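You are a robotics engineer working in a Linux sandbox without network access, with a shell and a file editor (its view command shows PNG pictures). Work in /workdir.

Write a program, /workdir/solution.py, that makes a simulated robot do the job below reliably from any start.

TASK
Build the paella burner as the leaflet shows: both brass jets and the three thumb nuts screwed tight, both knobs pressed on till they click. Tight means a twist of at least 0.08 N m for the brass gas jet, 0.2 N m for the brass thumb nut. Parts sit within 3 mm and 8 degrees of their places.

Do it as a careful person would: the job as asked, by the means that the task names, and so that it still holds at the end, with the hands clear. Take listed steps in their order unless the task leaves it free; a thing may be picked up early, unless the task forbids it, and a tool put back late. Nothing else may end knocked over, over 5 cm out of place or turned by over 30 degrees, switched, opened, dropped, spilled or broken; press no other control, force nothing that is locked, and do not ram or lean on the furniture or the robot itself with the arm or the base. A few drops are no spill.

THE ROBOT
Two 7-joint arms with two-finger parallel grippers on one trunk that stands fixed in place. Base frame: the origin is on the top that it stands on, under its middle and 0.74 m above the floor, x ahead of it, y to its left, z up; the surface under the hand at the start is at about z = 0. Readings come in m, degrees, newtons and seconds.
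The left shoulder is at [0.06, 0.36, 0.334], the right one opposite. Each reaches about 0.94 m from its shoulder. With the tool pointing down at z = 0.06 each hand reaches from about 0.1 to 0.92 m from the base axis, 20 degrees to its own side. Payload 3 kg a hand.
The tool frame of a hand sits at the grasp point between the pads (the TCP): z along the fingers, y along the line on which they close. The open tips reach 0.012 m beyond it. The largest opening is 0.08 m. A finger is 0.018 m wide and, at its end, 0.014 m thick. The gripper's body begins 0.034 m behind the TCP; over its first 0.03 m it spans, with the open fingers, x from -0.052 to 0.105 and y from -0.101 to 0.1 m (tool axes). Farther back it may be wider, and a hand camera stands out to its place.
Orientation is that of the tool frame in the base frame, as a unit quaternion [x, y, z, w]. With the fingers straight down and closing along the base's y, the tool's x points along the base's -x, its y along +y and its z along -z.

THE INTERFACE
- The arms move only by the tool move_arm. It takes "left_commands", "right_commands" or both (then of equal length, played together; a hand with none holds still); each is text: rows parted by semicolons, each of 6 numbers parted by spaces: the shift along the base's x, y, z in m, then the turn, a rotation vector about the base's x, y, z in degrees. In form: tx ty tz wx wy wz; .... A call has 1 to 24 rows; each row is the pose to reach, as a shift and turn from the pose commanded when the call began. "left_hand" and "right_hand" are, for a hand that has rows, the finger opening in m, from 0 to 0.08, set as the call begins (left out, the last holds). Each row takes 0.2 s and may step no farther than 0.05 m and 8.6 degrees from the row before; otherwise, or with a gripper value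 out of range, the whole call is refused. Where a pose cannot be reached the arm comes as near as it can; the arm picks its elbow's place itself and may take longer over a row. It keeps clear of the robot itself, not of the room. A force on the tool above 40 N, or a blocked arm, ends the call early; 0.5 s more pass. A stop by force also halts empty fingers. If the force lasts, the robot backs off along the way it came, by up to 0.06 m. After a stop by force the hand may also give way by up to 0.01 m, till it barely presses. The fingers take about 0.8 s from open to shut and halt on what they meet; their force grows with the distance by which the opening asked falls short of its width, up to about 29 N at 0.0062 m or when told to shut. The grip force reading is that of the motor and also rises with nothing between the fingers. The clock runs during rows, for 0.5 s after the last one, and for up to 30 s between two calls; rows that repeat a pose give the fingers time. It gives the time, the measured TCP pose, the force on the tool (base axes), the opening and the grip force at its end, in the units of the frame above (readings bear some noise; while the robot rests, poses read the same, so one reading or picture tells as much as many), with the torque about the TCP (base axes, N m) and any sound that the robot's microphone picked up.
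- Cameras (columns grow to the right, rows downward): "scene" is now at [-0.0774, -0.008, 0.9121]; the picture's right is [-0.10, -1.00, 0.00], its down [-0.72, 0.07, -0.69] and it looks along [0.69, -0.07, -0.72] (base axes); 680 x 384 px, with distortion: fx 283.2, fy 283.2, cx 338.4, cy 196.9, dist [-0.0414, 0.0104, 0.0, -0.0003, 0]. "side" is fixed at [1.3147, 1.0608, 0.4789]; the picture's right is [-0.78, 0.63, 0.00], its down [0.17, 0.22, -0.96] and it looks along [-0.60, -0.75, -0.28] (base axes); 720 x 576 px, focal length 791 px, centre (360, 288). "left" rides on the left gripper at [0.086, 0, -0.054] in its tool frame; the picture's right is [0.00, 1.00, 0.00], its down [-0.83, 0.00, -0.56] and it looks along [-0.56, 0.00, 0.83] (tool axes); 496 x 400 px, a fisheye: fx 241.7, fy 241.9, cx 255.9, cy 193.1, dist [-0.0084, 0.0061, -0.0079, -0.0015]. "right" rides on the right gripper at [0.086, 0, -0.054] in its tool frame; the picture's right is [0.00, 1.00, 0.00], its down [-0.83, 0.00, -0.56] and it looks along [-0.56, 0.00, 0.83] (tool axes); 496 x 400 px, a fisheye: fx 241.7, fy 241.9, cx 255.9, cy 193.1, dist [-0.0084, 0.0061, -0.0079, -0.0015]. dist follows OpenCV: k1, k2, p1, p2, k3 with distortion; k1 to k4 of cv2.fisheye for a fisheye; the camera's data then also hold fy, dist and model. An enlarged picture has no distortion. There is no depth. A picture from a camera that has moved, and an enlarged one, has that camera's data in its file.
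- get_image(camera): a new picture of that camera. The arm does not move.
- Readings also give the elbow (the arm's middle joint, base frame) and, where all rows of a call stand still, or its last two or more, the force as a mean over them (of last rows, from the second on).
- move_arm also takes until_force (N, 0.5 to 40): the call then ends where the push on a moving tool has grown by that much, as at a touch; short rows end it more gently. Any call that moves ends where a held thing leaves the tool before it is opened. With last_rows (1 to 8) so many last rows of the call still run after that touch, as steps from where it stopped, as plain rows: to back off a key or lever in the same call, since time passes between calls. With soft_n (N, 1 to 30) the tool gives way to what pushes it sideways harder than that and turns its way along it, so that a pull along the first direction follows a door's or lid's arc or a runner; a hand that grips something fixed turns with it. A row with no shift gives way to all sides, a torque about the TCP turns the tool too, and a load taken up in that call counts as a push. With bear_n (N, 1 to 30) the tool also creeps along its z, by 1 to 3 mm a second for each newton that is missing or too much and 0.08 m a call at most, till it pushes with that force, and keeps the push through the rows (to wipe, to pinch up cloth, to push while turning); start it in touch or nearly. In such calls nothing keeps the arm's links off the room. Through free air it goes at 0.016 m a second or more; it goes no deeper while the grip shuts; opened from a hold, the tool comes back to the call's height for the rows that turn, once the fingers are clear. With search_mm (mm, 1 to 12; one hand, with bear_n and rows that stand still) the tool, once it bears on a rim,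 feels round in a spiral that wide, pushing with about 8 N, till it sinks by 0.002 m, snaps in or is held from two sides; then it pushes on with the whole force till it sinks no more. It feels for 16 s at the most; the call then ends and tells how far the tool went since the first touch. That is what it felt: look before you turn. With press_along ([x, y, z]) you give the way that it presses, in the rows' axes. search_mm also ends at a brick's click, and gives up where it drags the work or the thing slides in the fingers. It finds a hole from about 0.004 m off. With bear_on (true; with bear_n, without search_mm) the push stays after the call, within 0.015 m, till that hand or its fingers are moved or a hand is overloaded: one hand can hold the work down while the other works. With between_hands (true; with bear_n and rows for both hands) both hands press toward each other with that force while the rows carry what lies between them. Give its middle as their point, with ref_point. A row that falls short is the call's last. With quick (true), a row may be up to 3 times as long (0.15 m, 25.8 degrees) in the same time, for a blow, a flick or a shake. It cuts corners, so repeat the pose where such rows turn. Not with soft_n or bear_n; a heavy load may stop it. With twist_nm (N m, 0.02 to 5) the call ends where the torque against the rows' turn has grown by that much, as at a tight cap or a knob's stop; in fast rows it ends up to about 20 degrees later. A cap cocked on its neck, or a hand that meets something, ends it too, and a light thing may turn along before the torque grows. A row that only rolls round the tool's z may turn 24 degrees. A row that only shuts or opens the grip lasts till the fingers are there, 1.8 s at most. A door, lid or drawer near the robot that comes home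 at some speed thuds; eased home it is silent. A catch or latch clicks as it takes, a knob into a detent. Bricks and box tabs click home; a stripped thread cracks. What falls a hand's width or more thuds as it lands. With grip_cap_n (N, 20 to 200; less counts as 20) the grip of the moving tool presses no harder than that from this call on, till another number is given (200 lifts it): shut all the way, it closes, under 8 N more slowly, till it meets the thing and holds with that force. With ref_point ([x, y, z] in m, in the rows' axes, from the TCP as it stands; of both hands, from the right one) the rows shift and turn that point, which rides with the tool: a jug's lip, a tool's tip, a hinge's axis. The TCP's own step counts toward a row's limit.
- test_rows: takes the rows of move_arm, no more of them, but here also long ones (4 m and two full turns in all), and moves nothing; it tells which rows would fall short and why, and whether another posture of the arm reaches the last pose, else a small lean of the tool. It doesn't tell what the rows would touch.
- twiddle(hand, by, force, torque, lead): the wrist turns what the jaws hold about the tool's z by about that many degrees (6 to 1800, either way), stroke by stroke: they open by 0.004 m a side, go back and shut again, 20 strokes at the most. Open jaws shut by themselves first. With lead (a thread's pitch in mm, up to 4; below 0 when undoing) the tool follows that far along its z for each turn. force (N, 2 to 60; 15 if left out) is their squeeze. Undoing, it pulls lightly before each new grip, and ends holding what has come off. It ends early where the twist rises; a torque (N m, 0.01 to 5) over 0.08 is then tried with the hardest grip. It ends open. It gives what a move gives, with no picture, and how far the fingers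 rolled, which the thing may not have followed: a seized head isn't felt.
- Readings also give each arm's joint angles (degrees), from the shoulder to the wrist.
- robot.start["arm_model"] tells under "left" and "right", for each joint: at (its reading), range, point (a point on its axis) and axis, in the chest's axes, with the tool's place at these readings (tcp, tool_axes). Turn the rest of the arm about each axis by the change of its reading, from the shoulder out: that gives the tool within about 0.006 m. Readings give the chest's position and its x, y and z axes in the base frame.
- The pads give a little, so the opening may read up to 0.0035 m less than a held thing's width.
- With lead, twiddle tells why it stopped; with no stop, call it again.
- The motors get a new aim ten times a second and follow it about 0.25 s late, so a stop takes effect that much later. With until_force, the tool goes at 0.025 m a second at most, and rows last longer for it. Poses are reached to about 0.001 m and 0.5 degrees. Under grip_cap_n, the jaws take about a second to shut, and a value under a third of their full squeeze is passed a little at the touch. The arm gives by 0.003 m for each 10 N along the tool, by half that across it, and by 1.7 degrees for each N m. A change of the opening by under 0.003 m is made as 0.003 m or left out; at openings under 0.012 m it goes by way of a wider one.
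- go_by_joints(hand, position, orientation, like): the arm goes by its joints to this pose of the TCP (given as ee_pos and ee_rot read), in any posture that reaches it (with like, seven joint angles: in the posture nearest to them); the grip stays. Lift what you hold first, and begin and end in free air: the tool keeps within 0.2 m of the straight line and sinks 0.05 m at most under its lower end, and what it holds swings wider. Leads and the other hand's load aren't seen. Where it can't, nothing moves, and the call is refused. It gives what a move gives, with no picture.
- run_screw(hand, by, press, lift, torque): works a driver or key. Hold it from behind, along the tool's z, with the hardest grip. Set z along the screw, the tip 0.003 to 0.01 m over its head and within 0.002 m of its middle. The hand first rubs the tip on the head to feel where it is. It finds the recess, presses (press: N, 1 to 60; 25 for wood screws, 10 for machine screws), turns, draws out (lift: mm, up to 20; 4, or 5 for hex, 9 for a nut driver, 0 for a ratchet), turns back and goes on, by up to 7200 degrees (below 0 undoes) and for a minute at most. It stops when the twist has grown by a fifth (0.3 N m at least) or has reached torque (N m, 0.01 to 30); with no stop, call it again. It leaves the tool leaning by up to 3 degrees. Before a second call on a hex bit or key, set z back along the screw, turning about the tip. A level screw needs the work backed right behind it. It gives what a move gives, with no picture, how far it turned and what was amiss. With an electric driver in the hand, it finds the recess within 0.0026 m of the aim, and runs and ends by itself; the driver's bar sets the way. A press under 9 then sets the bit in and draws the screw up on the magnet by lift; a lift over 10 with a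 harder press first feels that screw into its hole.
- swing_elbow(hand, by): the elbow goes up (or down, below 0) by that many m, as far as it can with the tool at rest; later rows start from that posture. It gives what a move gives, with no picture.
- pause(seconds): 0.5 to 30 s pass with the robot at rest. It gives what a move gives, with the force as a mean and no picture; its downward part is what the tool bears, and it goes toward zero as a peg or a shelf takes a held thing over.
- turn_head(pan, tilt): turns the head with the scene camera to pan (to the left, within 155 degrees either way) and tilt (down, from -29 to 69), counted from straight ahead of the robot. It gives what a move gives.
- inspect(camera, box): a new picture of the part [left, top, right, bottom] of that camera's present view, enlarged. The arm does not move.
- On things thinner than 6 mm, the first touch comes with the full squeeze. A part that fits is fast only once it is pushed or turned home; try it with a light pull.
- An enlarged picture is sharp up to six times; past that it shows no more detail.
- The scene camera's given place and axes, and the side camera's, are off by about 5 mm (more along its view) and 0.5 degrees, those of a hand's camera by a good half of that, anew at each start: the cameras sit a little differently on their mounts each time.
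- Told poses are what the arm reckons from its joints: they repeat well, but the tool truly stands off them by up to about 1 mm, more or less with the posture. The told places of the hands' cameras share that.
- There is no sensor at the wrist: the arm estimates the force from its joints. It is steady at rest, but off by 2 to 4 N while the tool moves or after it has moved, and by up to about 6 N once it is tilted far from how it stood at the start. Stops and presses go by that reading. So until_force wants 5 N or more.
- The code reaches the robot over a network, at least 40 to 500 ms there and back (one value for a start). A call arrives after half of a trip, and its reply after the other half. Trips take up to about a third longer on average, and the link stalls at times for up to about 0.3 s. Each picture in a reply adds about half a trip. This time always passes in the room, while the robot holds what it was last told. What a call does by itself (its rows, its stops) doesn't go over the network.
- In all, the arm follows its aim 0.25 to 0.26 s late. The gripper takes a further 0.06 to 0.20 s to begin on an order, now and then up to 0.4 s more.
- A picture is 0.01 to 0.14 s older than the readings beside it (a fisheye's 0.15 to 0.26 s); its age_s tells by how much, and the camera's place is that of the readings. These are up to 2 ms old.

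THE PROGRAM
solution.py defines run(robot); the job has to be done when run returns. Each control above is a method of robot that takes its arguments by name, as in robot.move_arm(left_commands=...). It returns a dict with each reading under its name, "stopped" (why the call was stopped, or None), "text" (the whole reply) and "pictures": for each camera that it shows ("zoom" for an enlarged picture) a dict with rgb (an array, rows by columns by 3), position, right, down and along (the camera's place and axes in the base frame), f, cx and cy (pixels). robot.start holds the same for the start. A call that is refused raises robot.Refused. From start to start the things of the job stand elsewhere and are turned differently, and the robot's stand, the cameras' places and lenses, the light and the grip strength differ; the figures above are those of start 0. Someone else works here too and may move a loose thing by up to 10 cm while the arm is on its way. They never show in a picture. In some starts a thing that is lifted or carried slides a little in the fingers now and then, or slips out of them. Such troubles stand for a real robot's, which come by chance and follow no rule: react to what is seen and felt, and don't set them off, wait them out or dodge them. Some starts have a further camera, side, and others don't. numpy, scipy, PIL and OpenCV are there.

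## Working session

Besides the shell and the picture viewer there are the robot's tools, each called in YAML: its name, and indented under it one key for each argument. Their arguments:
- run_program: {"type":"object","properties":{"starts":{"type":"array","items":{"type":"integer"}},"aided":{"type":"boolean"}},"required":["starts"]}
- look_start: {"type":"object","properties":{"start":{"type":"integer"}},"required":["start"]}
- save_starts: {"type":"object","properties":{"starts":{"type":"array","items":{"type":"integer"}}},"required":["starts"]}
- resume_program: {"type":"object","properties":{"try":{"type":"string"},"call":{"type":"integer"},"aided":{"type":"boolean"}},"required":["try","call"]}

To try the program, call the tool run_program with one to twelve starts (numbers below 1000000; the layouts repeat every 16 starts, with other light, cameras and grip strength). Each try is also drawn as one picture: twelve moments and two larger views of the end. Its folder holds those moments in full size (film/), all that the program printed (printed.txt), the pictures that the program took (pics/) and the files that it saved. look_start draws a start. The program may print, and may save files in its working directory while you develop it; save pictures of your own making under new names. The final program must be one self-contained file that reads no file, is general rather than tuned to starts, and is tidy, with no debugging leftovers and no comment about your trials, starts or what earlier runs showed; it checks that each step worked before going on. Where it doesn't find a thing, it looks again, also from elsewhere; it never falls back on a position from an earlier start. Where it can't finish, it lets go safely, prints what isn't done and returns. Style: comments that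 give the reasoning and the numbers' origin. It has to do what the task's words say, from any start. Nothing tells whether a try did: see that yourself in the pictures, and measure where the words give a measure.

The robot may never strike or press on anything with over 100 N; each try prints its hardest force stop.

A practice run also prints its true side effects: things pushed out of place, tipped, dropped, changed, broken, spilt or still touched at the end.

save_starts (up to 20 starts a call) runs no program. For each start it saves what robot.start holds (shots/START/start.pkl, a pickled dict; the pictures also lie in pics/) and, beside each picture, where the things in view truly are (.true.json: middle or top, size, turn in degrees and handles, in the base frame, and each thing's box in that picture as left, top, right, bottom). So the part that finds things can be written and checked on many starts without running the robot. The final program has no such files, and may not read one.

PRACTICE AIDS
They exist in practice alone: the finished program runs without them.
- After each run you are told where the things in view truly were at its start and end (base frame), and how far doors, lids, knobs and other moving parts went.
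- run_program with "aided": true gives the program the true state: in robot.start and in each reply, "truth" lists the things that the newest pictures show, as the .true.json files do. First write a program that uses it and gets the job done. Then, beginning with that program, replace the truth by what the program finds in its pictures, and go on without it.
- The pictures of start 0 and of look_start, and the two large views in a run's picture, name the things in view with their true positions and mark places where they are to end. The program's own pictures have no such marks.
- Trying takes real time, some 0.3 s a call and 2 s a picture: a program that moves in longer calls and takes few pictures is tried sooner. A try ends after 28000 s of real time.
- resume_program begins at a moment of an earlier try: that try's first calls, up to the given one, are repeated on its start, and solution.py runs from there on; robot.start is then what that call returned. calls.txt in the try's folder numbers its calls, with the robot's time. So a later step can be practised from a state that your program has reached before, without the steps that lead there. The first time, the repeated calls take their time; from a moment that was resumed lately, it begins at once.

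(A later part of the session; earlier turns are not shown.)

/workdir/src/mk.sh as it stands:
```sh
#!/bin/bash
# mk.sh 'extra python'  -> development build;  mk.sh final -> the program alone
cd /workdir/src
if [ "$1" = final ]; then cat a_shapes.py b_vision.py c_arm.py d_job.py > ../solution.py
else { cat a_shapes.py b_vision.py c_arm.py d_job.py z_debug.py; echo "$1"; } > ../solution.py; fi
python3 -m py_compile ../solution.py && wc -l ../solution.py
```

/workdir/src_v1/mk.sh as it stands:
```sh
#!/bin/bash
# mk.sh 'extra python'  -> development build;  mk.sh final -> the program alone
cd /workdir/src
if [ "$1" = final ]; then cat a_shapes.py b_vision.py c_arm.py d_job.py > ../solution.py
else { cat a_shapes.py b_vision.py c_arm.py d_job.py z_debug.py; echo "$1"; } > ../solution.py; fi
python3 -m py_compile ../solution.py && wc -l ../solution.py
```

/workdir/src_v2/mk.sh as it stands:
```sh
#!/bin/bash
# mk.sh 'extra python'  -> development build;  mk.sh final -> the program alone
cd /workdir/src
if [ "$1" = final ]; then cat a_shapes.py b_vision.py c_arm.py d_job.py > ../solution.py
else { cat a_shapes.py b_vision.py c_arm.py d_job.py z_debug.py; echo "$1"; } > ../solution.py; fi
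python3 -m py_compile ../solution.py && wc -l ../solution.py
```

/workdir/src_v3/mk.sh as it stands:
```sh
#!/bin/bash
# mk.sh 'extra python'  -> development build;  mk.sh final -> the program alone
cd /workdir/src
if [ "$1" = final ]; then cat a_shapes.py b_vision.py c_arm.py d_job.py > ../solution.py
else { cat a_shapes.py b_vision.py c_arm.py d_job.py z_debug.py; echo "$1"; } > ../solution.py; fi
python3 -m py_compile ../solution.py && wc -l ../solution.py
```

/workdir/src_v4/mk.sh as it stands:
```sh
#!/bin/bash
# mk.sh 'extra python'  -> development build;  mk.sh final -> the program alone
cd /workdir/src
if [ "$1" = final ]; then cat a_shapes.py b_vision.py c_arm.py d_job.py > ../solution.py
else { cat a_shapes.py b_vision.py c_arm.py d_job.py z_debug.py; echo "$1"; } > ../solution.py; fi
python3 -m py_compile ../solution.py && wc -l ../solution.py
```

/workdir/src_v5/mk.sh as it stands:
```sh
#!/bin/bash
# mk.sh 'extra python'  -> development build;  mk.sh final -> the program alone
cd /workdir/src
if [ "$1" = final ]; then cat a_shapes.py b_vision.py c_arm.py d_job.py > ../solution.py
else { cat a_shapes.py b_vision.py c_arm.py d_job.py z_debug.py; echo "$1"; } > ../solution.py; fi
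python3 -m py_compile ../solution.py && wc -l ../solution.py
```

```bash
cd /workdir/src; cat c_arm.py; cat z_debug.py; cat sab1.txt sab2.txt sab3.txt
```

```text
# --------------------------------------------------------------------------------------- an arm

class Snag(Exception):
    """A step went wrong; it is begun anew from what can be seen."""


# The hand's outline as boxes (x from, x to, |y| from, |y| to, lowest z), which are open upward
# as the hand comes from above. A finger's |y| counts from its pad.
FINGER_BOXES = np.array([(-9, 9, 0, 14, -12), (-11, 11, 0, 27, 9)], float)
PALM_BOXES = np.array([(-26, 26, 0, 103, 35), (-33, 33, 0, 103, 52), (0, 54, 0, 18, 45),
                       (-107, 0, 0, 18, 49)], float)


def clearance(hand, grasp, cloud):
    """The least gap between the cloud and a hand that opens and shuts for this grasp."""
    shut, wide = grasp.width, grasp.wide
    points = apply(inv(hand), cloud)
    # What lies lower than the fingertips, or inside the part between them, is never in the way.
    x, y, z = points[(points[:, 2] > -14) & (norm(points[:, :2], axis=1) > shut / 2)].T
    boxes = np.r_[FINGER_BOXES + (0, 0, shut / 2, wide / 2, 0), PALM_BOXES].T[..., None]
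    gaps = (np.maximum(boxes[0] - x, x - boxes[1]),
            np.maximum(boxes[2] - abs(y), abs(y) - boxes[3]), boxes[4] - z)
    return np.sqrt((np.maximum(gaps, 0) ** 2).sum(0).min(initial=1e4))


@functools.cache
def hand_cloud(width):
    """Points that fill the last 100 mm of a hand as it lets go of a thing that wide."""
    boxes = np.r_[FINGER_BOXES + (0, 0, width / 2, width / 2 + 4, 0), PALM_BOXES]
    half = [np.stack(np.meshgrid(*(np.linspace(a, b, int(b - a) // 5 + 2) for a, b in
                                   (box[:2], box[2:4], (box[4], 88)))), -1).reshape(-1, 3)
            for box in boxes]
    return np.concatenate(half + [points * (1, -1, 1) for points in half])


class Arm:
    def __init__(self, robot, side):
        self.robot, self.side = robot, side
        self.sign = 1 if side == 'left' else -1
        self.shoulder = np.array([60, 360 * self.sign])
        self.heard, self.asked, self.calibrated = '', None, False
        self.note(robot.start)
        self.aim = self.pose            # where the present command makes the hand settle
        self.lens = robot.start['pictures'][side]
        self.told_mount = inv(self.pose) @ self.camera_in(self.lens)
        self.mount = self.told_mount.copy()

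    @staticmethod
    def camera_in(picture):
        camera = frame(1000 * np.array(picture['position']))
        axes = np.c_[picture['right'], picture['down'], picture['along']]
        camera[:3, :3] = Rotation.from_matrix(axes).as_matrix()
        return camera

    def note(self, reply):
        self.pose = frame(1000 * np.array(reply[self.side + '_ee_pos']))
        tool = Rotation.from_quat(reply[self.side + '_ee_rot'])
        self.pose[:3, :3] = tool.as_matrix() * (-1, 1, -1)
        self.opening = 1000 * reply[self.side + '_grip_width']
        self.joints = reply[self.side + '_joint angles']
        lines = reply['text'].splitlines()
        self.heard += ''.join(line for line in lines if line.startswith('heard'))

    @property
    def clicked(self):
        """Whether a clip was heard since the hand last took a part."""
        return 'snap' in self.heard or 'click' in self.heard

    def call(self, name, **arguments):
        try:
            reply = getattr(self.robot, name)(**arguments)
        except self.robot.Refused as refusal:
            raise Snag(f'{name} was refused: {refusal}') from None
        if self.side + '_ee_pos' in reply:
            self.note(reply)
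        return reply

    def wrist(self, hand):
        """The wrist's distance and bearing from the shoulder, and the last joint's angle."""
        out = apply(hand, np.array((0, 0, 210)))[:2] - self.shoulder
        bearing = np.degrees(np.arctan2(out[1], out[0]))
        # That joint counts from the forearm, which slopes down by about 50 degrees.
        x, y, _ = polar(1, bearing, -1.2) @ hand[:3, :3]
        return norm(out), bearing, wrap(45 - self.sign * np.degrees(np.arctan2(y, x))) - 45

    def ease(self, hand):
        """How far the pose lies within the arm's limits, in mm or degrees; outside, below 0."""
        distance, _, roll = self.wrist(hand)
        # With the fingers down the arm reaches 800 mm; its last joint runs from -209 to 119.
        return min((785 - distance) / 3, distance - 250, roll + 205, 115 - roll)

    def swing(self, start, goal):
        """The turn from one pose to the other, the way round that the last joint allows."""
        (_, b0, r0), (_, b1, r1) = self.wrist(start), self.wrist(goal)
        about = b1 - b0 + self.sign * (r1 - r0)
        return about + wrap(yaw_of(goal) - yaw_of(start) - about)

    def lift_elbow(self):
        """Undoes the elbow's sideways creep, which takes the upper arm leaning forward."""
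        if self.joints[1] > 10 and abs(self.joints[2]) > 15:
            self.call('swing_elbow', hand=self.side, by=0.3)
            self.aim = self.pose

    @property
    def twist(self):
        """How far upper arm or forearm has rolled. With the fingers down, it stays under 60."""
        return max(abs(self.joints[2]), abs(self.joints[4]))

    def straighten(self, goal):
        """Goes to a goal high over the table, in the plain posture with the elbow up."""
        tool = Rotation.from_matrix(goal[:3, :3] * (-1, 1, -1))
        self.call('go_by_joints', hand=self.side, position=(goal[:3, 3] / 1000).tolist(),
                  orientation=tool.as_quat().tolist(), like=[0, 5, 0, 105, 0, 72, -55])
        self.aim = self.pose

    def play(self, poses, opening=None, **options):
        """Runs through the poses. Returns why the robot stopped early, or None."""
        if opening not in (None, self.asked):
            options[self.side + '_hand'], self.asked = opening / 1000, opening
        for first in range(0, len(poses), 22):
            chunk, start = poses[first:first + 22], self.aim
            rows = [np.r_[(pose - start)[:3, 3] / 1000, rotvec(pose @ inv(start))]
                    for pose in chunk]
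            options[self.side + '_commands'] = '; '.join(
                ' '.join(f'{value:.5f}' for value in row) for row in rows)
            stopped = self.call('move_arm', **options)['stopped']
            self.aim = self.pose if stopped else chunk[-1]
            if stopped:
                self.asked = None if self.asked else self.asked     # it may have halted the fingers
                return stopped
        return None

    def line(self, goal, step):
        """The poses of a straight move. A row may turn by 8.6 degrees, or roll by 24."""
        start, swing = self.aim, self.swing(self.aim, goal)
        shift, lean = (goal - start)[:3, 3], lean_of(goal) - lean_of(start)
        rolls = norm(shift) < 2 and norm(lean) < 0.5
        count = max(norm(shift) / step, (abs(swing) + norm(lean)) / (20 if rolls else 8), 1)
        return [frame(start[:3, 3] + s * shift, yaw_of(start) + s * swing,
                      lean_of(start) + s * lean)
                for s in np.linspace(0, 1, int(np.ceil(count)) + 1)[1:]]

    def move(self, goal, step=45, settle=False, opening=None, guard=None):
        """A move through free air; guard is the force (N) at which it gives up."""
        # The arm follows 0.25 s late and a picture is as old again: three more rows cover both.
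        poses = self.line(goal, step) + [goal] * (3 if settle else 0)
        stopped = self.play(poses, opening, **({'until_force': guard} if guard else {}))
        if stopped:
            raise Snag(f'the {self.side} hand was stopped: {stopped}')
        miss = (self.pose - goal)[:3, 3]
        if norm(miss) > 8:
            raise Snag(f'the {self.side} hand fell short by {norm(miss):.0f} mm')
        if settle:
            # Friction scatters the resting place by 0.3 mm, so only a part of the miss is bias.
            bias = 0.3 * np.r_[miss, rotvec(self.pose @ inv(goal))]
            self.aim = nudged(goal, bias, frame(goal[:3, 3]))

    def feel(self, goal, force, step=1.5):
        """Moves slowly toward the goal, till the force has grown by that much. True at a touch."""
        start = self.aim
        if not self.play(self.line(goal, step), until_force=force):
            return False
        # After such a stop the command stays on its line, as far along it as the hand got.
        way = (goal - start)[:3, 3] / norm((goal - start)[:3, 3])
        self.aim = frame(way * (way @ (self.pose - start)[:3, 3])) @ start
        return True

    def grip(self, opening):
        self.play([self.aim], opening)

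    def look(self, point, radius):
        """An enlarged picture of what lies within radius of the point."""
        local = apply(inv(self.pose @ self.mount), point)
        across = np.linalg.svd(local[None])[2][1:]
        rays = local + np.array([polar(radius, a)[:2] for a in range(0, 360, 30)]) @ across
        off_axis = np.arctan2(norm(rays[:, :2], axis=1), rays[:, 2])
        pixels = (rays[:, :2] * (self.lens['f'] * off_axis / norm(rays[:, :2], axis=1))[:, None]
                  + (self.lens['cx'], self.lens['cy']))
        size = np.array(self.lens['rgb'].shape[1::-1]) - 1
        low = np.clip(pixels.min(0), 0, size - 40)
        high = np.clip(pixels.max(0), low + 40, size)
        picture = self.call('inspect', camera=self.side,
                            box=[int(v) for v in (*low, *high)])['pictures']['zoom']
        # The picture's axes are given more finely than the hand's own reading.
        hand = self.camera_in(picture) @ inv(self.told_mount)
        hand[:3, 3] = self.pose[:3, 3]
        return View(picture, hand, self.mount, self.opening)


# ===== development hooks =====
import pickle, time, sys, traceback, os
from PIL import Image
np.set_printoptions(precision=2, suppress=True, linewidth=200)
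DBG = dict(calls=0, views=0, fits=0, t=0, verbose=True)
NAMES = {id(BASE_SHAPE): 'base'}
for _k in KINDS:
    NAMES[id(_k.shape)] = _k.name
    if _k.rough is not _k.shape: NAMES[id(_k.rough)] = _k.name + '~'
def show(T): return '(%.2f %.2f %.2f) yaw %.2f lean (%.2f %.2f)' % (*T[:3, 3], yaw_of(T), *lean_of(T)[:2])
import builtins
def print(*a, **k):
    with open('log.txt', 'a') as f: builtins.print(*a, file=f)
    if str(a[0]).startswith(('Trying', 'Not done', 'The ', 'real', 'Trace', '!')): builtins.print('[%d]' % DBG['calls'], *[str(x)[:110] if not str(x).startswith('Trace') else x for x in a])
def say(*a): print('[%d %.0fs]' % (DBG['calls'], DBG['t']), *a)
_call = Arm.call
def call(self, name, **k):
    DBG['calls'] += 1
    r = _call(self, name, **k)
    if 't' in r: DBG['t'] = r['t']
    extra = [l for l in r['text'].split('\n') if l and not l.startswith(('stops so far', 'left', 'right', 'chest', 'head', 't:'))] if name != 'inspect' else []
    if name != 'inspect' and (r['stopped'] or extra or DBG.get('all')):
        s = self.side
        say(name, s, {a: b for a, b in k.items() if 'commands' not in a}, show(self.pose), 'w %.1f' % self.opening, 'F', r[s + '_wrist_force'], 'T', r[s + '_wrist_torque'], extra)
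    if name != 'inspect': self.q = r[self.side + '_joint angles']; self.last = r
    if name == 'inspect': self.picture = r['pictures']['zoom']
    return r
Arm.call = call
_look = Arm.look
def look(self, point, radius):
    v = _look(self, point, radius); DBG['views'] += 1; v.n = DBG['calls']
    pickle.dump(dict(picture={k: self.picture[k] for k in ('rgb', 'f', 'cx', 'cy')}, hand=v.hand, mount=v.mount.copy(), opening=self.opening, side=self.side, point=point, radius=radius), open('v%04d.pkl' % v.n, 'wb'))
    return v
Arm.look = look
_fit = fit
FITS = []
QUIET = []
def fit(shape, pose, views, spread, reaches, others=(), axes=None, **k):
    p, q = _fit(shape, pose, views, spread, reaches, others, axes, **k)
    name = NAMES.get(id(shape), '?'); who = '/'.join(n for n in [sys._getframe(i).f_code.co_name for i in (1, 2, 3, 4)] if n not in ('g', 'best_fit', 'fit'))[:40]
    FITS.append(dict(name=name, start=pose, pose=p, q=q, views=[v.n for v in views], spread=spread, reaches=reaches, axes=axes, who=who, mount=views[0].mount.copy(), others=[(NAMES.get(id(s)), T) for s, T in others]))
    if (reaches[-1] <= 0.8 or shape is BASE_SHAPE) and sys._getframe(1).f_code.co_name != 'best_fit':
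        if 'detect' not in who and ('survey' not in who or (q or 0) < 0.6) or (q or 0) > 0.6 and 'detect' in who and DBG.get('detect'):
            say('  fit#%d' % (len(FITS) - 1), who, name, [v.n for v in views], show(p), 'q', q and round(q, 2))
    return p, q
_best = best_fit
def best_fit(shape, starts, views, spread, reaches, others=(), axes=None):
    n = len(FITS); p, q = _best(shape, starts, views, spread, reaches, others, axes)
    i = max(range(n, len(FITS)), key=lambda i: FITS[i]['q'] or 0)
    if 'detect' not in FITS[i]['who'] and 'survey' not in FITS[i]['who']: say('  fit#%d' % i, '(%d of %d)' % (i - n, len(FITS) - n), sys._getframe(1).f_code.co_name, NAMES.get(id(shape)), [v.n for v in views], show(p if sys._getframe(1).f_code.co_name != 'measure_held' else inv(axes) @ p), 'q', round(q, 2))
    return p, q
def snapshot(job):
    P = lambda p: (p.kind.name, p.pose)
    L = lambda h: h and dict(arm=h.arm.side, part=P(h.part), grasp=[*h.part.kind.grasps, *h.part.kind.holds, h.grasp].index(h.grasp), target=h.target, seat=h.seat, fastened=h.fastened, onward=h.onward and [*h.part.kind.grasps, h.onward].index(h.onward))
    return dict(calls=DBG['calls'], base=job.base, loose=[P(p) for p in job.loose], built={(k.name, s): p.pose for (k, s), p in job.built.items()}, floors=[(t.points[t.vertices], h) for t, h in job.floors], hints=job.hints,
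                held=L(job.held), placed=L(job.placed), snags=job.snags, flags=[(a.asked, a.calibrated) for a in job.arms],
                arms=[(a.aim, a.mount, a.told_mount, {k: v for k, v in a.lens.items()}) for a in job.arms])
def restore(job, s):
    K = {k.name: k for k in KINDS}
    DBG['calls'] = s['calls']; job.base = s['base']; job.hints = s['hints']; job.floors = [(ConvexHull(p), h) for p, h in s.get('floors', [])] or [(ConvexHull(oblong(145, 145, 0, s['base'][:3, 3])[:, :2]), 0)] + [(ConvexHull(p), 4) for p in s['trays']]; job.snags = s.get('snags', 0); job.swept = not s['hints']
    job.loose = [Part(K[n], T) for n, T in s['loose']]; job.built = {(K[n], i): Part(K[n], T) for (n, i), T in s['built'].items()}
    for a, (aim, m, tm, lens), f in zip(job.arms, s['arms'], s.get('flags', [(None, True)] * 2)): a.aim, a.mount, a.told_mount, a.lens = aim, m, tm, lens; a.asked, a.calibrated = f
    L = lambda h: h and Plan(1, job.arms[h['arm'] == 'left'], Part(K[h['part'][0]], h['part'][1]), [*K[h['part'][0]].grasps, *K[h['part'][0]].holds][h['grasp']], h['target'], h['seat'], None if h.get('onward') is None else K[h['part'][0]].grasps[h['onward']], h.get('fastened', False))
    job.held, job.placed = L(s['held']), L(s.get('placed'))
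def checkpoint(job, tag):
    say('== checkpoint', tag); pickle.dump(snapshot(job), open('c%04d.pkl' % DBG['calls'], 'wb')); pickle.dump(FITS, open('fits.pkl', 'wb'))
def _wrap(name, before=None, after=None):
    f = getattr(Job, name)
    def g(self, *a, **k):
        if before: before(self, *a)
        r = f(self, *a, **k)
        if after: after(self, r, *a)
        return r
    setattr(Job, name, g)
class Halt(BaseException): pass
def _before_step(job):
    tag = 'secure' if job.placed else 'held' if job.held else 'fetch ' + job.due[0].name
    checkpoint(job, tag)
    if STOP and STOP(job): raise Halt()
    if SABOTAGE and all(a.calibrated for a in job.arms) and not job.held and not job.placed:
        todo = DBG.setdefault('sabotage', SABOTAGE(job))
        if job.due[0].name in todo:
            k = todo.pop(job.due[0].name); print('! sabotage', job.due[0].name, k if isinstance(k, int) else 'drop'); (sabotage(job, job.due[0], k) if isinstance(k, int) else k(job)); checkpoint(job, 'sabotaged')
def drop(shift, height, lean=(0, 0, 0), yaw=0):
    def f(job):
        kind = job.due[0]; plan = job.choose(kind); part = plan.part; arm = plan.arm
        job.pick(plan); at = raised(arm.aim, -15); job.rise(arm)
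        s = at[:3, :3] @ np.r_[shift, 0] if kind.name.endswith('ring') else np.r_[shift, 0]
        arm.move(frame(at[:3, 3] + s + (0, 0, height), yaw_of(at) + yaw, lean), step=10, guard=8)
        arm.grip(plan.grasp.width + 20); job.held = None; job.miss(arm.pose[:3, 3]); job.rise(arm); say('dropped', kind.name, show(arm.pose))
    return f
_wrap('drag', lambda job, p: say('drag', p.kind.name, show(p.pose), job.way_out(p)))
_wrap('take', lambda job, p, *a: job.held and say('meeting', [a.joints for a in job.arms]))
_straighten = Arm.straighten
def straighten(self, goal):
    q = self.joints; _straighten(self, goal); say('straighten', self.side, q, self.joints, show(self.pose))
Arm.straighten = straighten
def sabotage(job, kind, k):
    job.find_parts(kind); plans = []
    for part in [p for p in job.loose if p.kind is kind and not p.fallen]:
        for arm, other in (job.arms, job.arms[::-1]):
            for grasp, taking in zip(kind.grasps, job.rate(arm, part, part.pose)):
                g = Grasp(shy(kind, grasp), grasp.width)
                for hold in kind.holds if taking > 0 else ():
                    if (kind.stances[k] @ hold.pose)[2, 2] < 0.9: continue
                    pose = meeting(arm, g, hold)
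                    room = min(clearance(g.pose, g, apply(hold.pose, hand_cloud(hold.width))) - 1, 7, arm.ease(pose @ g.pose) / 3, other.ease(pose @ hold.pose) / 3)
                    if room > 0: plans.append((room * taking, Plan(room, arm, part, g, inv(job.base) @ part.pose, onward=Grasp(backed(hold.pose, -4 * kind.round), hold.width, False)), hold))
    if not plans: print('! no sabotage plan'); return
    _, plan, hold = max(plans, key=lambda p: p[0]); part = plan.part
    try: job.pick(plan); job.hand_over()
    except Snag: job.held and job.held.arm.opening < 0.5 or print('! sabotage broke'); raise
    job.held.grasp = hold
    job.held = job.shift_plan(part); arm = job.held.arm; job.set_down(); say('laid', show(part.pose)); job.rise(arm)
    job.travel(arm, backed(arm.aim, -(arm.aim[2, 3] - 60))); arm.look(part.middle, kind.shape.radius + 10); job.forget(part); job.rise(arm)
_wrap('advance', _before_step)
_wrap('recover', lambda job: checkpoint(job, 'RECOVER'))
_wrap('pick', lambda job, p: say('pick', p.part.kind.name, p.arm.side, 'seat', p.seat, 'merit %.1f' % p.merit, 'onward' if p.onward else '', show(p.part.pose @ p.grasp.pose), '->', show(job.base @ p.target @ p.grasp.pose)),
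      lambda job, r, p: say('picked w %.1f' % p.arm.opening, show(p.part.pose), 'q', p.arm.q, 'grip', p.arm.last[p.arm.side + '_gripper_force']))
_detect = Job.detect
def detect(self, kind, views, *a):
    n = len(self.loose); t = time.process_time(); _detect(self, kind, views, *a)
    say('  detect', kind.name, [v.n for v in views], '%.0fs' % (time.process_time() - t), ['%s q %.2f%s' % (show(p.pose), p.quality, ' FALLEN' * p.fallen) for p in self.loose[n:]])
Job.detect = detect
_wrap('calibrate', None, lambda job, r, arm: say('mount', arm.side, (inv(arm.told_mount) @ arm.mount)[:3, 3], rotvec(inv(arm.told_mount) @ arm.mount), show(arm.mount)))
_wrap('park', None, lambda job, r, arm: getattr(arm, 'q', None) and arm.q != DBG.get(arm.side) and (DBG.update({arm.side: arm.q}), say('parked', arm.side, arm.q)))
_run = run
def run(robot):
    t0 = time.time()
    if RESUME:
        s = pickle.load(open(RESUME, 'rb'))
        class R:
            def __getattr__(self, n): return getattr(robot, n)
        r = R(); r.start = dict(robot.start); r.start['pictures'] = {'right': s['arms'][0][3], 'left': s['arms'][1][3]}
        init = Job.__init__
        def init2(job, _): init(job, r); restore(job, s)
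        Job.__init__ = init2
    try: _run(robot)
    except Halt: say('halted')
    except Exception: print(traceback.format_exc())
    pickle.dump(FITS, open('fits.pkl', 'wb')); print('real time %.0f cpu %.0f views %d t %.0f' % (time.time() - t0, time.process_time(), DBG['views'], DBG['t']))
RESUME = None
STOP = None
SABOTAGE = None
def SABOTAGE(job):
    r = np.random.default_rng(int(job.base[0, 3]) + 1000 * int(abs(job.base[1, 3])))
    a = r.uniform(0, 360)
    return {'small ring': drop(polar(r.uniform(15, 45), a)[:2], r.uniform(25, 60)), 'thumb nut': int(r.integers(1, 3)), 'knob': int(r.integers(1, 3))}
def SABOTAGE(job):
    r = np.random.default_rng(int(job.base[0, 3]) + 1000 * int(abs(job.base[1, 3])))
    names = ['jet', 'air collar', 'large ring', 'pan rest', 'thumb nut', 'wind guard', 'knob']
    return {str(n): drop(polar(r.uniform(0, 12), r.uniform(0, 360))[:2], r.uniform(30, 90), (*r.uniform(-14, 14, 2), 0), r.uniform(-12, 12)) for n in r.permutation(names)[:4]}
def SABOTAGE(job):
    r = np.random.default_rng(int(job.base[0, 3]) + 1000 * int(abs(job.base[1, 3])))
    names = ['jet', 'air collar', 'large ring', 'pan rest', 'thumb nut', 'wind guard', 'knob']
    d = {str(n): drop(polar(r.uniform(0, 12), r.uniform(0, 360))[:2], r.uniform(30, 90), (*r.uniform(-14, 14, 2), 0), r.uniform(-12, 12)) for n in r.permutation(names)[:4]}
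    return {n: f for n, f in d.items() if n in ('jet', 'wind guard')}
```

```bash
cd /workdir/src; ls /workdir/runs/034_start3/c*.pkl | tail -12; ./mk.sh "RESUME='/workdir/runs/034_start3/c0737.pkl'"; awk 'length>100' a_shapes.py b_vision.py c_arm.py d_job.py
```

```text
/workdir/runs/034_start3/c1916.pkl
/workdir/runs/034_start3/c1925.pkl
/workdir/runs/034_start3/c1928.pkl
/workdir/runs/034_start3/c1937.pkl
/workdir/runs/034_start3/c1940.pkl
/workdir/runs/034_start3/c1949.pkl
/workdir/runs/034_start3/c1952.pkl
/workdir/runs/034_start3/c1961.pkl
/workdir/runs/034_start3/c1964.pkl
/workdir/runs/034_start3/c1973.pkl
/workdir/runs/034_start3/c1976.pkl
/workdir/runs/034_start3/c1985.pkl
1834 ../solution.py
```

resume_program:
  try: "034_start3"
  call: 737
  aided: true

```text
start 3: the program ran to its end; ended at 2129 s after 251 calls; force stops 1, the hardest at 40 N; side effects: none; picture: runs/035_start3/film.png
truly, at the start (base frame, m): paella burner base middle [0.548, -0.074, 0.045], turned 90.0 degrees; air collar middle [0.657, -0.36, 0.022], turned 90.0 degrees; small burner ring middle [0.506, -0.386, 0.019], turned -30.0 degrees; air collar middle [0.657, -0.295, 0.022], turned 90.0 degrees; large burner ring middle [0.506, -0.384, 0.019], turned 30.0 degrees; iron pan rest middle [0.597, 0.176, 0.022], turned 90.0 degrees; wind guard middle [0.539, 0.197, 0.039], turned 90.0 degrees; iron pan rest middle [0.597, 0.298, 0.022], turned 90.0 degrees; wind guard middle [0.484, 0.197, 0.039], turned 90.0 degrees; iron pan rest middle [0.657, 0.176, 0.022], turned 90.0 degrees; wind guard middle [0.429, 0.197, 0.039], turned 90.0 degrees; brass gas jet middle [0.657, -0.475, 0.014], turned 90.0 degrees; red gas knob middle [0.657, 0.265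, 0.015], turned 90.0 degrees; brass gas jet middle [0.657, -0.42, 0.014], turned 90.0 degrees; red gas knob middle [0.657, 0.327, 0.015], turned 90.0 degrees; brass thumb nut middle [0.543, 0.327, 0.012], turned 90.0 degrees
truly, at the end (base frame, m): paella burner base middle [0.548, -0.074, 0.045], turned 90.0 degrees; air collar middle [0.556, -0.094, 0.028], turned 180.0 degrees; small burner ring middle [0.524, -0.075, 0.05], turned -30.0 degrees; air collar middle [0.596, -0.03, 0.028], turned 180.0 degrees; large burner ring middle [0.523, -0.072, 0.05], turned 30.0 degrees; iron pan rest middle [0.428, -0.074, 0.083], turned 180.0 degrees; wind guard middle [0.642, -0.073, 0.045], turned -90.0 degrees; iron pan rest middle [0.567, 0.006, 0.083], turned 60.0 degrees; wind guard middle [0.46, 0.03, 0.045], turned 30.0 degrees; iron pan rest middle [0.567, -0.154, 0.083], turned -60.0 degrees; wind guard middle [0.46, -0.178, 0.045], turned 150.0 degrees; brass gas jet middle [0.555, -0.094, 0.027], turned 72.0 degrees; red gas knob middle [0.694, -0.039, 0.047], turned 100.0 degrees; brass gas jet middle [0.597, -0.03, 0.027], turned -123.0 degrees; red gas knob middle [0.695, -0.109, 0.047], turned 40.0 degrees; brass thumb nut middle [0.581, 0.032, 0.085], turned 130.0 degrees
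[744] Trying again: no hand could take a wind guard as it lay.
[759] Trying again: no hand could take a wind guard as it lay.
[815] Trying again: no hand could take a wind guard as it lay.
[826] Trying again: no hand could take a wind guard as it lay.
[988] The burner is built.
[988] real time 1325 cpu 396 views 59 t 2129
```

```bash
cd /workdir; ls runs | tail -3; grep -n "drag\|Trying\|Fitted\|stopped\|pick " runs/035_start3/log.txt | cut -c1-260 | head -50
```

```text
034_start14
034_start3
035_start3
2:[737 0s] drag wind guard (510.93 194.39 6.18) yaw -172.35 lean (6.14 -81.57) (np.float64(19.901798091218584), array([42.29, 15.39,  0.  ]))
4:[742 1447s] move_arm right {'until_force': 6} (493.00 198.30 24.10) yaw -0.11 lean (0.11 -0.23) w 0.0 F [1.6, -1.1, 1.0] T [0.02, 0.41, -0.05] ["stopped in row 14 (right hand): the force on the tool changed by as much as was asked; the commanded pose now lie
5:Trying again: no hand could take a wind guard as it lay.
11:[754 1503s] drag wind guard (551.44 211.32 6.14) yaw -171.14 lean (12.99 -89.39) (np.float64(28.518385849824035), array([ 7.81, 44.32,  0.  ]))
12:[757 1546s] move_arm left {'until_force': 6} (518.90 221.30 19.70) yaw 180.00 lean (0.00 0.00) w 0.0 F [1.6, 0.6, 2.8] T [-0.07, 0.47, 0.02] ["stopped in row 15 (left hand): the force on the tool changed by as much as was asked; the commanded pose now lies 
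13:Trying again: no hand could take a wind guard as it lay.
21:[776 1647s] pick wind guard left seat None merit 6.8 onward (533.13 195.89 28.10) yaw -81.39 lean (14.77 1.89) -> (533.13 195.89 28.10) yaw -81.39 lean (14.77 1.89)
41:Fitted: wind guard, 0.6 mm from its place.
43:[808 1709s] drag wind guard (466.69 200.39 5.86) yaw -175.72 lean (7.82 -80.51) (np.float64(5.1137998716377355), array([45.,  0.,  0.]))
44:[813 1729s] move_arm right {'until_force': 6} (450.10 197.40 24.50) yaw 159.85 lean (0.13 0.09) w 0.0 F [1.7, -1.1, 3.1] T [0.0, 0.44, 0.0] ["stopped in row 14 (right hand): the force on the tool changed by as much as was asked; the commanded pose now lies 
45:Trying again: no hand could take a wind guard as it lay.
50:[821 1748s] drag wind guard (510.22 201.14 6.05) yaw -169.36 lean (8.70 -90.18) (np.float64(49.8197646675856), array([45.,  0.,  0.]))
51:[824 1791s] move_arm left {'until_force': 6} (490.10 198.90 20.60) yaw -179.89 lean (0.11 0.11) w 0.0 F [2.2, 0.4, 2.9] T [0.1, 0.42, 0.03] ["stopped in row 13 (left hand): the force on the tool changed by as much as was asked; the commanded pose now lies o
52:Trying again: no hand could take a wind guard as it lay.
59:[839 1854s] pick wind guard left seat None merit 6.8 onward (524.80 143.37 28.20) yaw -84.68 lean (14.82 1.16) -> (524.80 143.37 28.20) yaw -84.68 lean (14.82 1.16)
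76:[867 1914s] move_arm right {'until_force': 6} (453.50 42.20 73.20) yaw -149.98 lean (-0.15 -0.75) w 3.7 F [0.0, -1.7, -0.5] T [0.21, 0.02, -0.08] ["stopped in row 17 (right hand): the force on the tool changed by as much as was asked; the commanded pose now
80:Fitted: wind guard, 0.8 mm from its place.
83:[877 1931s] pick wind guard left seat None merit 6.8 onward (386.57 147.23 36.33) yaw -95.78 lean (16.01 13.50) -> (386.57 147.23 36.33) yaw -95.78 lean (16.01 13.50)
105:Fitted: wind guard, 1.0 mm from its place.
108:[914 2001s] pick knob left seat 1 merit 8.8  (594.93 245.55 20.77) yaw -10.28 lean (0.00 -0.07) -> (693.87 -37.63 54.56) yaw -19.64 lean (-0.00 -0.00)
119:[929 2028s] move_arm left {'until_force': 6} (694.80 -38.20 54.80) yaw -20.15 lean (-0.97 -0.87) w 29.8 F [1.3, -0.1, 0.8] T [0.12, 0.55, 0.17] ["stopped in row 12 (left hand): the force on the tool changed by as much as was asked; the commanded pose now l
123:[936 2039s] move_arm left {'until_force': 30} (694.40 -39.30 69.30) yaw -20.15 lean (0.34 -0.06) w 0.0 F [1.9, 0.1, 2.3] T [-0.15, 0.35, 0.14] ['heard: snap', "stopped in row 19 (left hand): the force on the tool changed by as much as was asked; the comman
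127:Fitted: knob, 0.4 mm from its place.
129:[944 2048s] pick knob left seat None merit 7.7  (657.88 327.21 19.49) yaw -0.25 lean (-0.02 -0.06) -> (464.28 175.62 22.00) yaw -20.16 lean (0.00 0.00)
138:[955 2073s] move_arm left {'until_force': 6} (464.30 175.70 22.20) yaw -19.70 lean (0.17 -0.38) w 30.7 F [0.1, -0.5, 1.1] T [0.14, 0.23, 0.15] ["stopped in row 12 (left hand): the force on the tool changed by as much as was asked; the commanded pose now li
141:[960 2083s] pick knob right seat 0 merit 7.7  (463.61 176.03 20.99) yaw 49.84 lean (0.08 -0.05) -> (694.36 -108.45 54.12) yaw 19.84 lean (-0.00 0.01)
152:[975 2111s] move_arm right {'until_force': 6} (695.10 -108.40 55.10) yaw 20.15 lean (0.05 0.36) w 29.5 F [0.6, -0.6, 0.9] T [-0.05, 0.34, 0.03] ["stopped in row 12 (right hand): the force on the tool changed by as much as was asked; the commanded pose now 
156:[982 2121s] move_arm right {'until_force': 30} (694.70 -108.60 69.40) yaw 20.15 lean (-0.06 0.34) w 0.0 F [1.1, -0.2, 1.5] T [-0.01, 0.26, 0.05] ['heard: snap', "stopped in row 20 (right hand): the force on the tool changed by as much as was asked; the com
160:Fitted: knob, 0.9 mm from its place.
```

View /workdir/runs/035_start3/film.png

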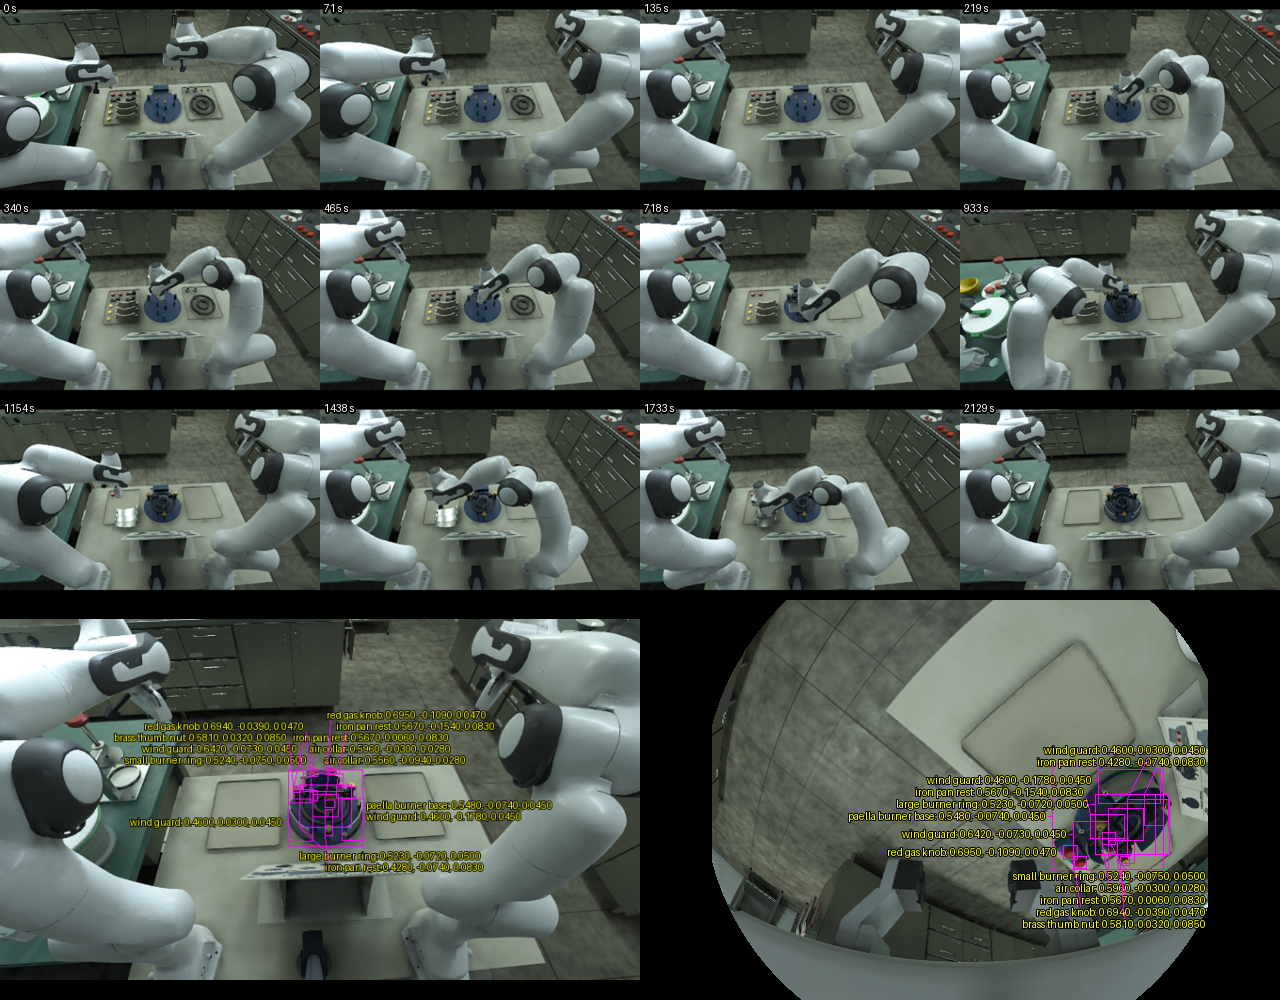

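```bash
cd /workdir; ls runs/034_start1/c0[0-2]*.pkl | tr '\n' ' '; echo; grep -n "Trying\|sabotage\|dropped" runs/034_start1/log.txt | head -20 | cut -c1-200; echo; grep -n "Trying\|sabotage\|dropped\|checkpoint" runs/033_start13/log.txt | awk -F: '$1>0' | tail -40 | cut -c1-200
```

```text
runs/034_start1/c0000.pkl runs/034_start1/c0003.pkl runs/034_start1/c0016.pkl runs/034_start1/c0032.pkl runs/034_start1/c0044.pkl runs/034_start1/c0058.pkl runs/034_start1/c0066.pkl runs/034_start1/c0155.pkl runs/034_start1/c0158.pkl runs/034_start1/c0170.pkl runs/034_start1/c0182.pkl runs/034_start1/c0189.pkl runs/034_start1/c0201.pkl runs/034_start1/c0207.pkl runs/034_start1/c0208.pkl runs/034_start1/c0214.pkl runs/034_start1/c0217.pkl runs/034_start1/c0222.pkl runs/034_start1/c0225.pkl runs/034_start1/c0230.pkl runs/034_start1/c0233.pkl runs/034_start1/c0238.pkl runs/034_start1/c0241.pkl runs/034_start1/c0247.pkl runs/034_start1/c0251.pkl runs/034_start1/c0257.pkl runs/034_start1/c0261.pkl runs/034_start1/c0266.pkl runs/034_start1/c0269.pkl 
25:! sabotage jet drop
35:[44 118s] dropped jet (654.50 -484.60 129.40) yaw -10.86 lean (9.92 8.52)
36:[44 118s] == checkpoint sabotaged
85:Trying again: no hand could take a jet as it lay.
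90:Trying again: no hand could take a jet as it lay.
98:Trying again: no hand could take a jet as it lay.
106:Trying again: no hand could take a jet as it lay.
114:Trying again: no hand could take a jet as it lay.
122:Trying again: no hand could take a jet as it lay.
131:Trying again: no hand could take a jet as it lay.
140:Trying again: no hand could take a jet as it lay.
148:Trying again: no hand could take a jet as it lay.

230:[483 863s] == checkpoint secure
233:[540 969s] == checkpoint secure
237:[543 971s] == checkpoint fetch thumb nut
246:[552 991s] == checkpoint held
250:[561 1007s] == checkpoint secure
253:[618 1112s] == checkpoint secure
257:[621 1114s] == checkpoint fetch thumb nut
266:[630 1133s] == checkpoint held
270:[638 1146s] == checkpoint secure
273:[695 1250s] == checkpoint secure
277:[698 1252s] == checkpoint fetch wind guard
278:! sabotage wind guard drop
285:[709 1272s] dropped wind guard (521.20 294.90 130.00) yaw 98.81 lean (-5.09 -11.06)
286:[709 1272s] == checkpoint sabotaged
317:[762 1554s] == checkpoint held
321:[775 1579s] == checkpoint held
329:Trying again: the wind guard stopped -0.2 mm above its seat, 3.3 mm aside.
330:[786 1605s] == checkpoint RECOVER
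333:[790 1615s] == checkpoint held
341:Trying again: the wind guard stopped -0.8 mm above its seat, 3.4 mm aside.
342:[801 1641s] == checkpoint RECOVER
345:[805 1651s] == checkpoint held
351:Trying again: the wind guard stopped -0.4 mm above its seat, 4.6 mm aside.
352:[813 1673s] == checkpoint RECOVER
355:[817 1682s] == checkpoint held
358:[822 1700s] == checkpoint fetch wind guard
367:[833 1730s] == checkpoint held
370:[841 1747s] == checkpoint secure
374:[844 1749s] == checkpoint fetch wind guard
384:[857 1807s] == checkpoint held
388:[869 1829s] == checkpoint held
393:[878 1853s] == checkpoint secure
397:[881 1855s] == checkpoint fetch wind guard
413:Trying again: no wind guard was found.
414:[928 2222s] == checkpoint RECOVER
416:[930 2256s] == checkpoint fetch wind guard
431:Trying again: no wind guard was found.
432:[975 2614s] == checkpoint RECOVER
434:[977 2648s] == checkpoint fetch wind guard
449:Trying again: no wind guard was found.
```

```bash
cd /workdir/src; ./mk.sh "RESUME='/workdir/runs/034_start1/c0182.pkl'
STOP=lambda job: job.due[0].name=='air collar'"; sed -n 70,92p ../runs/034_start1/log.txt | cut -c1-220
```

```text
1835 ../solution.py
[182 346s] == checkpoint held
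[184 352s] parked right [-9.4, 7.3, -12.2, 99.4, 1.4, 73.7, -67.1]
[185 355s] parked left [8.0, 0.5, -14.8, 107.8, 0.1, 71.6, -51.6]
[188 368s] move_arm left {'until_force': 6} (625.70 238.20 24.80) yaw 180.00 lean (-0.34 -0.00) w 13.9 F [-0.6, -1.4, 0.1] T [0.03, 0.08, -0.08] ["stopped in row 12 (left hand): the force on the tool changed by as much a
[189 370s] == checkpoint fetch jet
[193 380s] pick pan rest left seat None merit 1.0  (598.81 152.85 42.47) yaw -0.29 lean (0.09 0.13) -> (612.97 170.03 42.50) yaw 44.51 lean (0.00 0.00)
[197 390s]   fit#296 (0 of 1) measure_loose pan rest [197] (599.05 207.52 4.10) yaw -90.10 lean (0.31 0.56) q 0.93
[197 390s]   fit#297 measure_loose/pick/fetch pan rest [197] (599.00 207.50 4.14) yaw -90.09 lean (0.32 0.68) q 0.93
[197 390s]   fit#298 (0 of 1) measure_loose pan rest [193, 197] (598.97 207.45 4.23) yaw -90.15 lean (0.27 0.51) q 0.92
[197 390s]   fit#299 measure_loose/pick/fetch pan rest [193, 197] (598.89 207.44 4.30) yaw -90.15 lean (0.26 0.61) q 0.92
[201 397s] picked w 29.5 (0.03 54.23 -39.86) yaw -89.92 lean (-0.54 -0.19) q [38.4, 32.7, -16.6, 119.3, 17.6, 31.2, 8.8] grip 32.0
[201 397s] == checkpoint held
[206 411s] move_arm left {'until_force': 6} (613.50 170.30 45.60) yaw 44.31 lean (0.42 0.79) w 29.5 F [-1.2, -0.8, -2.4] T [-0.03, 0.14, -0.21] ["stopped in row 13 (left hand): the force on the tool changed by as much as
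[207 412s] == checkpoint fetch jet
[207 412s] drag jet (625.26 238.12 4.04) yaw 179.51 lean (0.02 -0.00) (np.float64(24.7913163978736), array([ -7.81, -44.32,   0.  ]))
Trying again: no hand could take a jet as it lay.
[207 412s] == checkpoint RECOVER
[208 415s] == checkpoint fetch jet
[214 427s]   detect jet [212, 214] 3s ['(624.94 238.17 4.04) yaw -0.48 lean (0.36 0.23) q 0.88']
[214 427s] drag jet (624.94 238.17 4.04) yaw -0.48 lean (0.36 0.23) (np.float64(24.050881760008764), array([ -7.81, -44.32,   0.  ]))
Trying again: no hand could take a jet as it lay.
[214 427s] == checkpoint RECOVER
[215 435s] parked left [0.6, 0.3, -7.4, 108.1, 0.2, 71.5, -51.8]
```

resume_program:
  try: "034_start1"
  call: 182
  aided: true

```text
start 1: the program ran to its end; ended at 567 s after 115 calls; force stops 0; side effects: none; picture: runs/036_start1/film.png
truly, at the start (base frame, m): paella burner base middle [0.525, -0.075, 0.045], turned 90.0 degrees; air collar middle [0.657, -0.36, 0.022], turned 90.0 degrees; small burner ring middle [0.506, -0.386, 0.019], turned -30.0 degrees; air collar middle [0.657, -0.295, 0.022], turned 90.0 degrees; large burner ring middle [0.506, -0.384, 0.019], turned 30.0 degrees; iron pan rest middle [0.599, 0.178, 0.022], turned 90.0 degrees; wind guard middle [0.541, 0.199, 0.039], turned 90.0 degrees; iron pan rest middle [0.599, 0.3, 0.022], turned 90.0 degrees; wind guard middle [0.486, 0.199, 0.039], turned 90.0 degrees; iron pan rest middle [0.659, 0.178, 0.022], turned 90.0 degrees; wind guard middle [0.431, 0.199, 0.039], turned 90.0 degrees; brass gas jet middle [0.657, -0.475, 0.014], turned 90.0 degrees; red gas knob middle [0.659, 0.267, 0.015], turned 90.0 degrees; brass gas jet middle [0.657, -0.42, 0.014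], turned 90.0 degrees; red gas knob middle [0.659, 0.329, 0.015], turned 90.0 degrees; brass thumb nut middle [0.545, 0.329, 0.012], turned 90.0 degrees
truly, at the end (base frame, m): paella burner base middle [0.525, -0.075, 0.045], turned 90.0 degrees; air collar middle [0.657, -0.36, 0.022], turned 90.0 degrees; small burner ring middle [0.506, -0.386, 0.019], turned -30.0 degrees; air collar middle [0.657, -0.295, 0.022], turned 90.0 degrees; large burner ring middle [0.506, -0.383, 0.019], turned 30.0 degrees; iron pan rest middle [0.599, 0.178, 0.022], turned 90.0 degrees; wind guard middle [0.541, 0.199, 0.039], turned 90.0 degrees; iron pan rest middle [0.599, 0.3, 0.022], turned 90.0 degrees; wind guard middle [0.486, 0.199, 0.039], turned 90.0 degrees; iron pan rest middle [0.659, 0.178, 0.022], turned 90.0 degrees; wind guard middle [0.431, 0.199, 0.039], turned 90.0 degrees; brass gas jet middle [0.574, -0.031, 0.027], turned 176.0 degrees; red gas knob middle [0.659, 0.267, 0.015], turned 90.0 degrees; brass gas jet middle [0.532, -0.095, 0.027], turned 108.0 degrees; red gas knob middle [0.659, 0.329, 0.015], turned 90.0 degrees; brass thumb nut middle [0.545, 0.329, 0.012], turned 90.0 degrees
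[297] real time 364 cpu 7 views 10 t 566
```

```bash
cd /workdir/src; ./mk.sh "RESUME='/workdir/runs/033_start13/c0881.pkl'
DBG['detect']=True"; sed -n 286,316p ../runs/033_start13/log.txt | cut -c1-240; sed -n 397,414p ../runs/033_start13/log.txt | cut -c1-200
```

```text
1835 ../solution.py
[709 1272s] == checkpoint sabotaged
[714 1284s]   fit#682 measure_loose/survey/find_parts/fetch wind guard [712, 714] (470.62 289.86 5.94) yaw -176.63 lean (-0.07 -0.01) q 0.24
[714 1284s]   fit#684 measure_loose/survey/find_parts/fetch wind guard [712, 714] (415.38 304.81 4.66) yaw 176.75 lean (-0.00 0.03) q 0.14
[714 1284s]   detect wind guard [712, 714] 51s ['(556.54 279.49 5.67) yaw -174.73 lean (16.19 -88.94) q 0.87 FALLEN', '(474.74 299.40 5.76) yaw 173.49 lean (-10.18 -82.50) q 0.74 FALLEN']
[716 1316s]   detect wind guard [716] 6s []
[718 1326s]   detect wind guard [718] 6s []
[719 1335s] parked left [-2.0, 4.2, -14.9, 103.4, 1.1, 72.5, -62.4]
[721 1338s]   detect wind guard [721] 6s []
[723 1346s]   detect wind guard [723] 5s []
[724 1354s] parked right [-10.1, 2.2, -1.5, 105.8, 0.1, 72.4, -56.7]
[726 1358s]   detect wind guard [726] 6s []
[728 1366s]   detect wind guard [728] 5s []
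[729 1375s] parked left [-9.7, 4.1, -6.9, 103.4, 0.7, 72.6, -61.9]
[731 1378s]   detect wind guard [731] 5s []
[733 1386s]   detect wind guard [733] 5s []
[734 1393s] parked right [-15.5, 1.7, 3.9, 106.3, 0.1, 71.8, -56.9]
[736 1397s]   detect wind guard [736] 6s []
[738 1405s]   detect wind guard [738] 6s []
[739 1414s] parked left [-15.9, 4.0, -0.5, 103.3, -0.1, 72.7, -61.6]
[744 1423s]   detect wind guard [741, 744] 39s []
[746 1460s] straighten right [33.9, 2.8, -46.5, 105.9, 2.1, 72.3, -58.3] [-1.6, 1.9, -10.1, 106.1, 0.2, 72.0, -56.8] (619.80 -475.40 399.90) yaw 45.03 lean (-0.11 -0.04)
[746 1460s] parked right [-1.6, 1.9, -10.1, 106.1, 0.2, 72.0, -56.8]
[750 1466s]   detect wind guard [748, 750] 50s []
[754 1504s]   detect wind guard [752, 754] 50s []
[754 1504s] pick wind guard right seat None merit 5.9 onward (435.52 247.14 27.93) yaw 81.70 lean (20.15 4.30) -> (435.52 247.14 27.93) yaw 81.70 lean (20.15 4.30)
[755 1537s] parked left [-21.8, 4.0, 5.5, 103.5, -0.1, 72.4, -61.4]
[758 1547s]   fit#1535 (2 of 5) measure_loose wind guard [758] (475.15 299.54 6.01) yaw 173.13 lean (-10.18 -82.42) q 0.71
[758 1547s]   fit#1538 measure_loose/pick/fetch wind guard [758] (475.19 299.19 6.07) yaw 173.07 lean (-10.36 -82.34) q 0.69
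[758 1547s]   fit#1539 (0 of 1) measure_loose wind guard [758] (475.18 299.35 6.02) yaw 173.11 lean (-10.28 -82.33) q 0.7
[758 1547s]   fit#1540 measure_loose/pick/fetch wind guard [758] (475.19 299.19 6.07) yaw 173.07 lean (-10.37 -82.33) q 0.68
[762 1554s] picked w 69.1 (46.58 -35.01 -36.54) yaw 110.26 lean (-90.02 -0.01) q [39.0, 49.9, 19.7, 97.2, 3.6, 21.5, -34.6] grip 37.0
[881 1855s] == checkpoint fetch wind guard
[883 1862s] parked right [-0.6, 2.1, -11.3, 105.9, 0.6, 72.2, -57.0]
[887 1871s]   detect wind guard [885, 887] 55s []
[892 1909s]   detect wind guard [889, 892] 59s []
[893 1943s] parked left [-4.8, 4.0, -12.0, 103.6, 0.9, 72.2, -61.8]
[897 1951s]   detect wind guard [895, 897] 55s []
[901 1988s]   detect wind guard [899, 901] 53s []
[902 2021s] parked right [3.4, 1.9, -15.4, 106.2, 0.8, 71.8, -57.2]
[906 2029s]   detect wind guard [904, 906] 59s []
[910 2067s]   detect wind guard [908, 910] 54s []
[911 2100s] parked left [-4.5, 4.0, -12.1, 103.6, 0.6, 72.2, -61.7]
[915 2106s]   detect wind guard [913, 915] 45s []
[919 2144s]   detect wind guard [917, 919] 53s []
[920 2177s] parked right [3.0, 1.8, -14.7, 106.4, 0.3, 71.7, -56.8]
[924 2184s]   detect wind guard [922, 924] 52s []
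[928 2222s]   detect wind guard [926, 928] 53s []
Trying again: no wind guard was found.
[928 2222s] == checkpoint RECOVER
```

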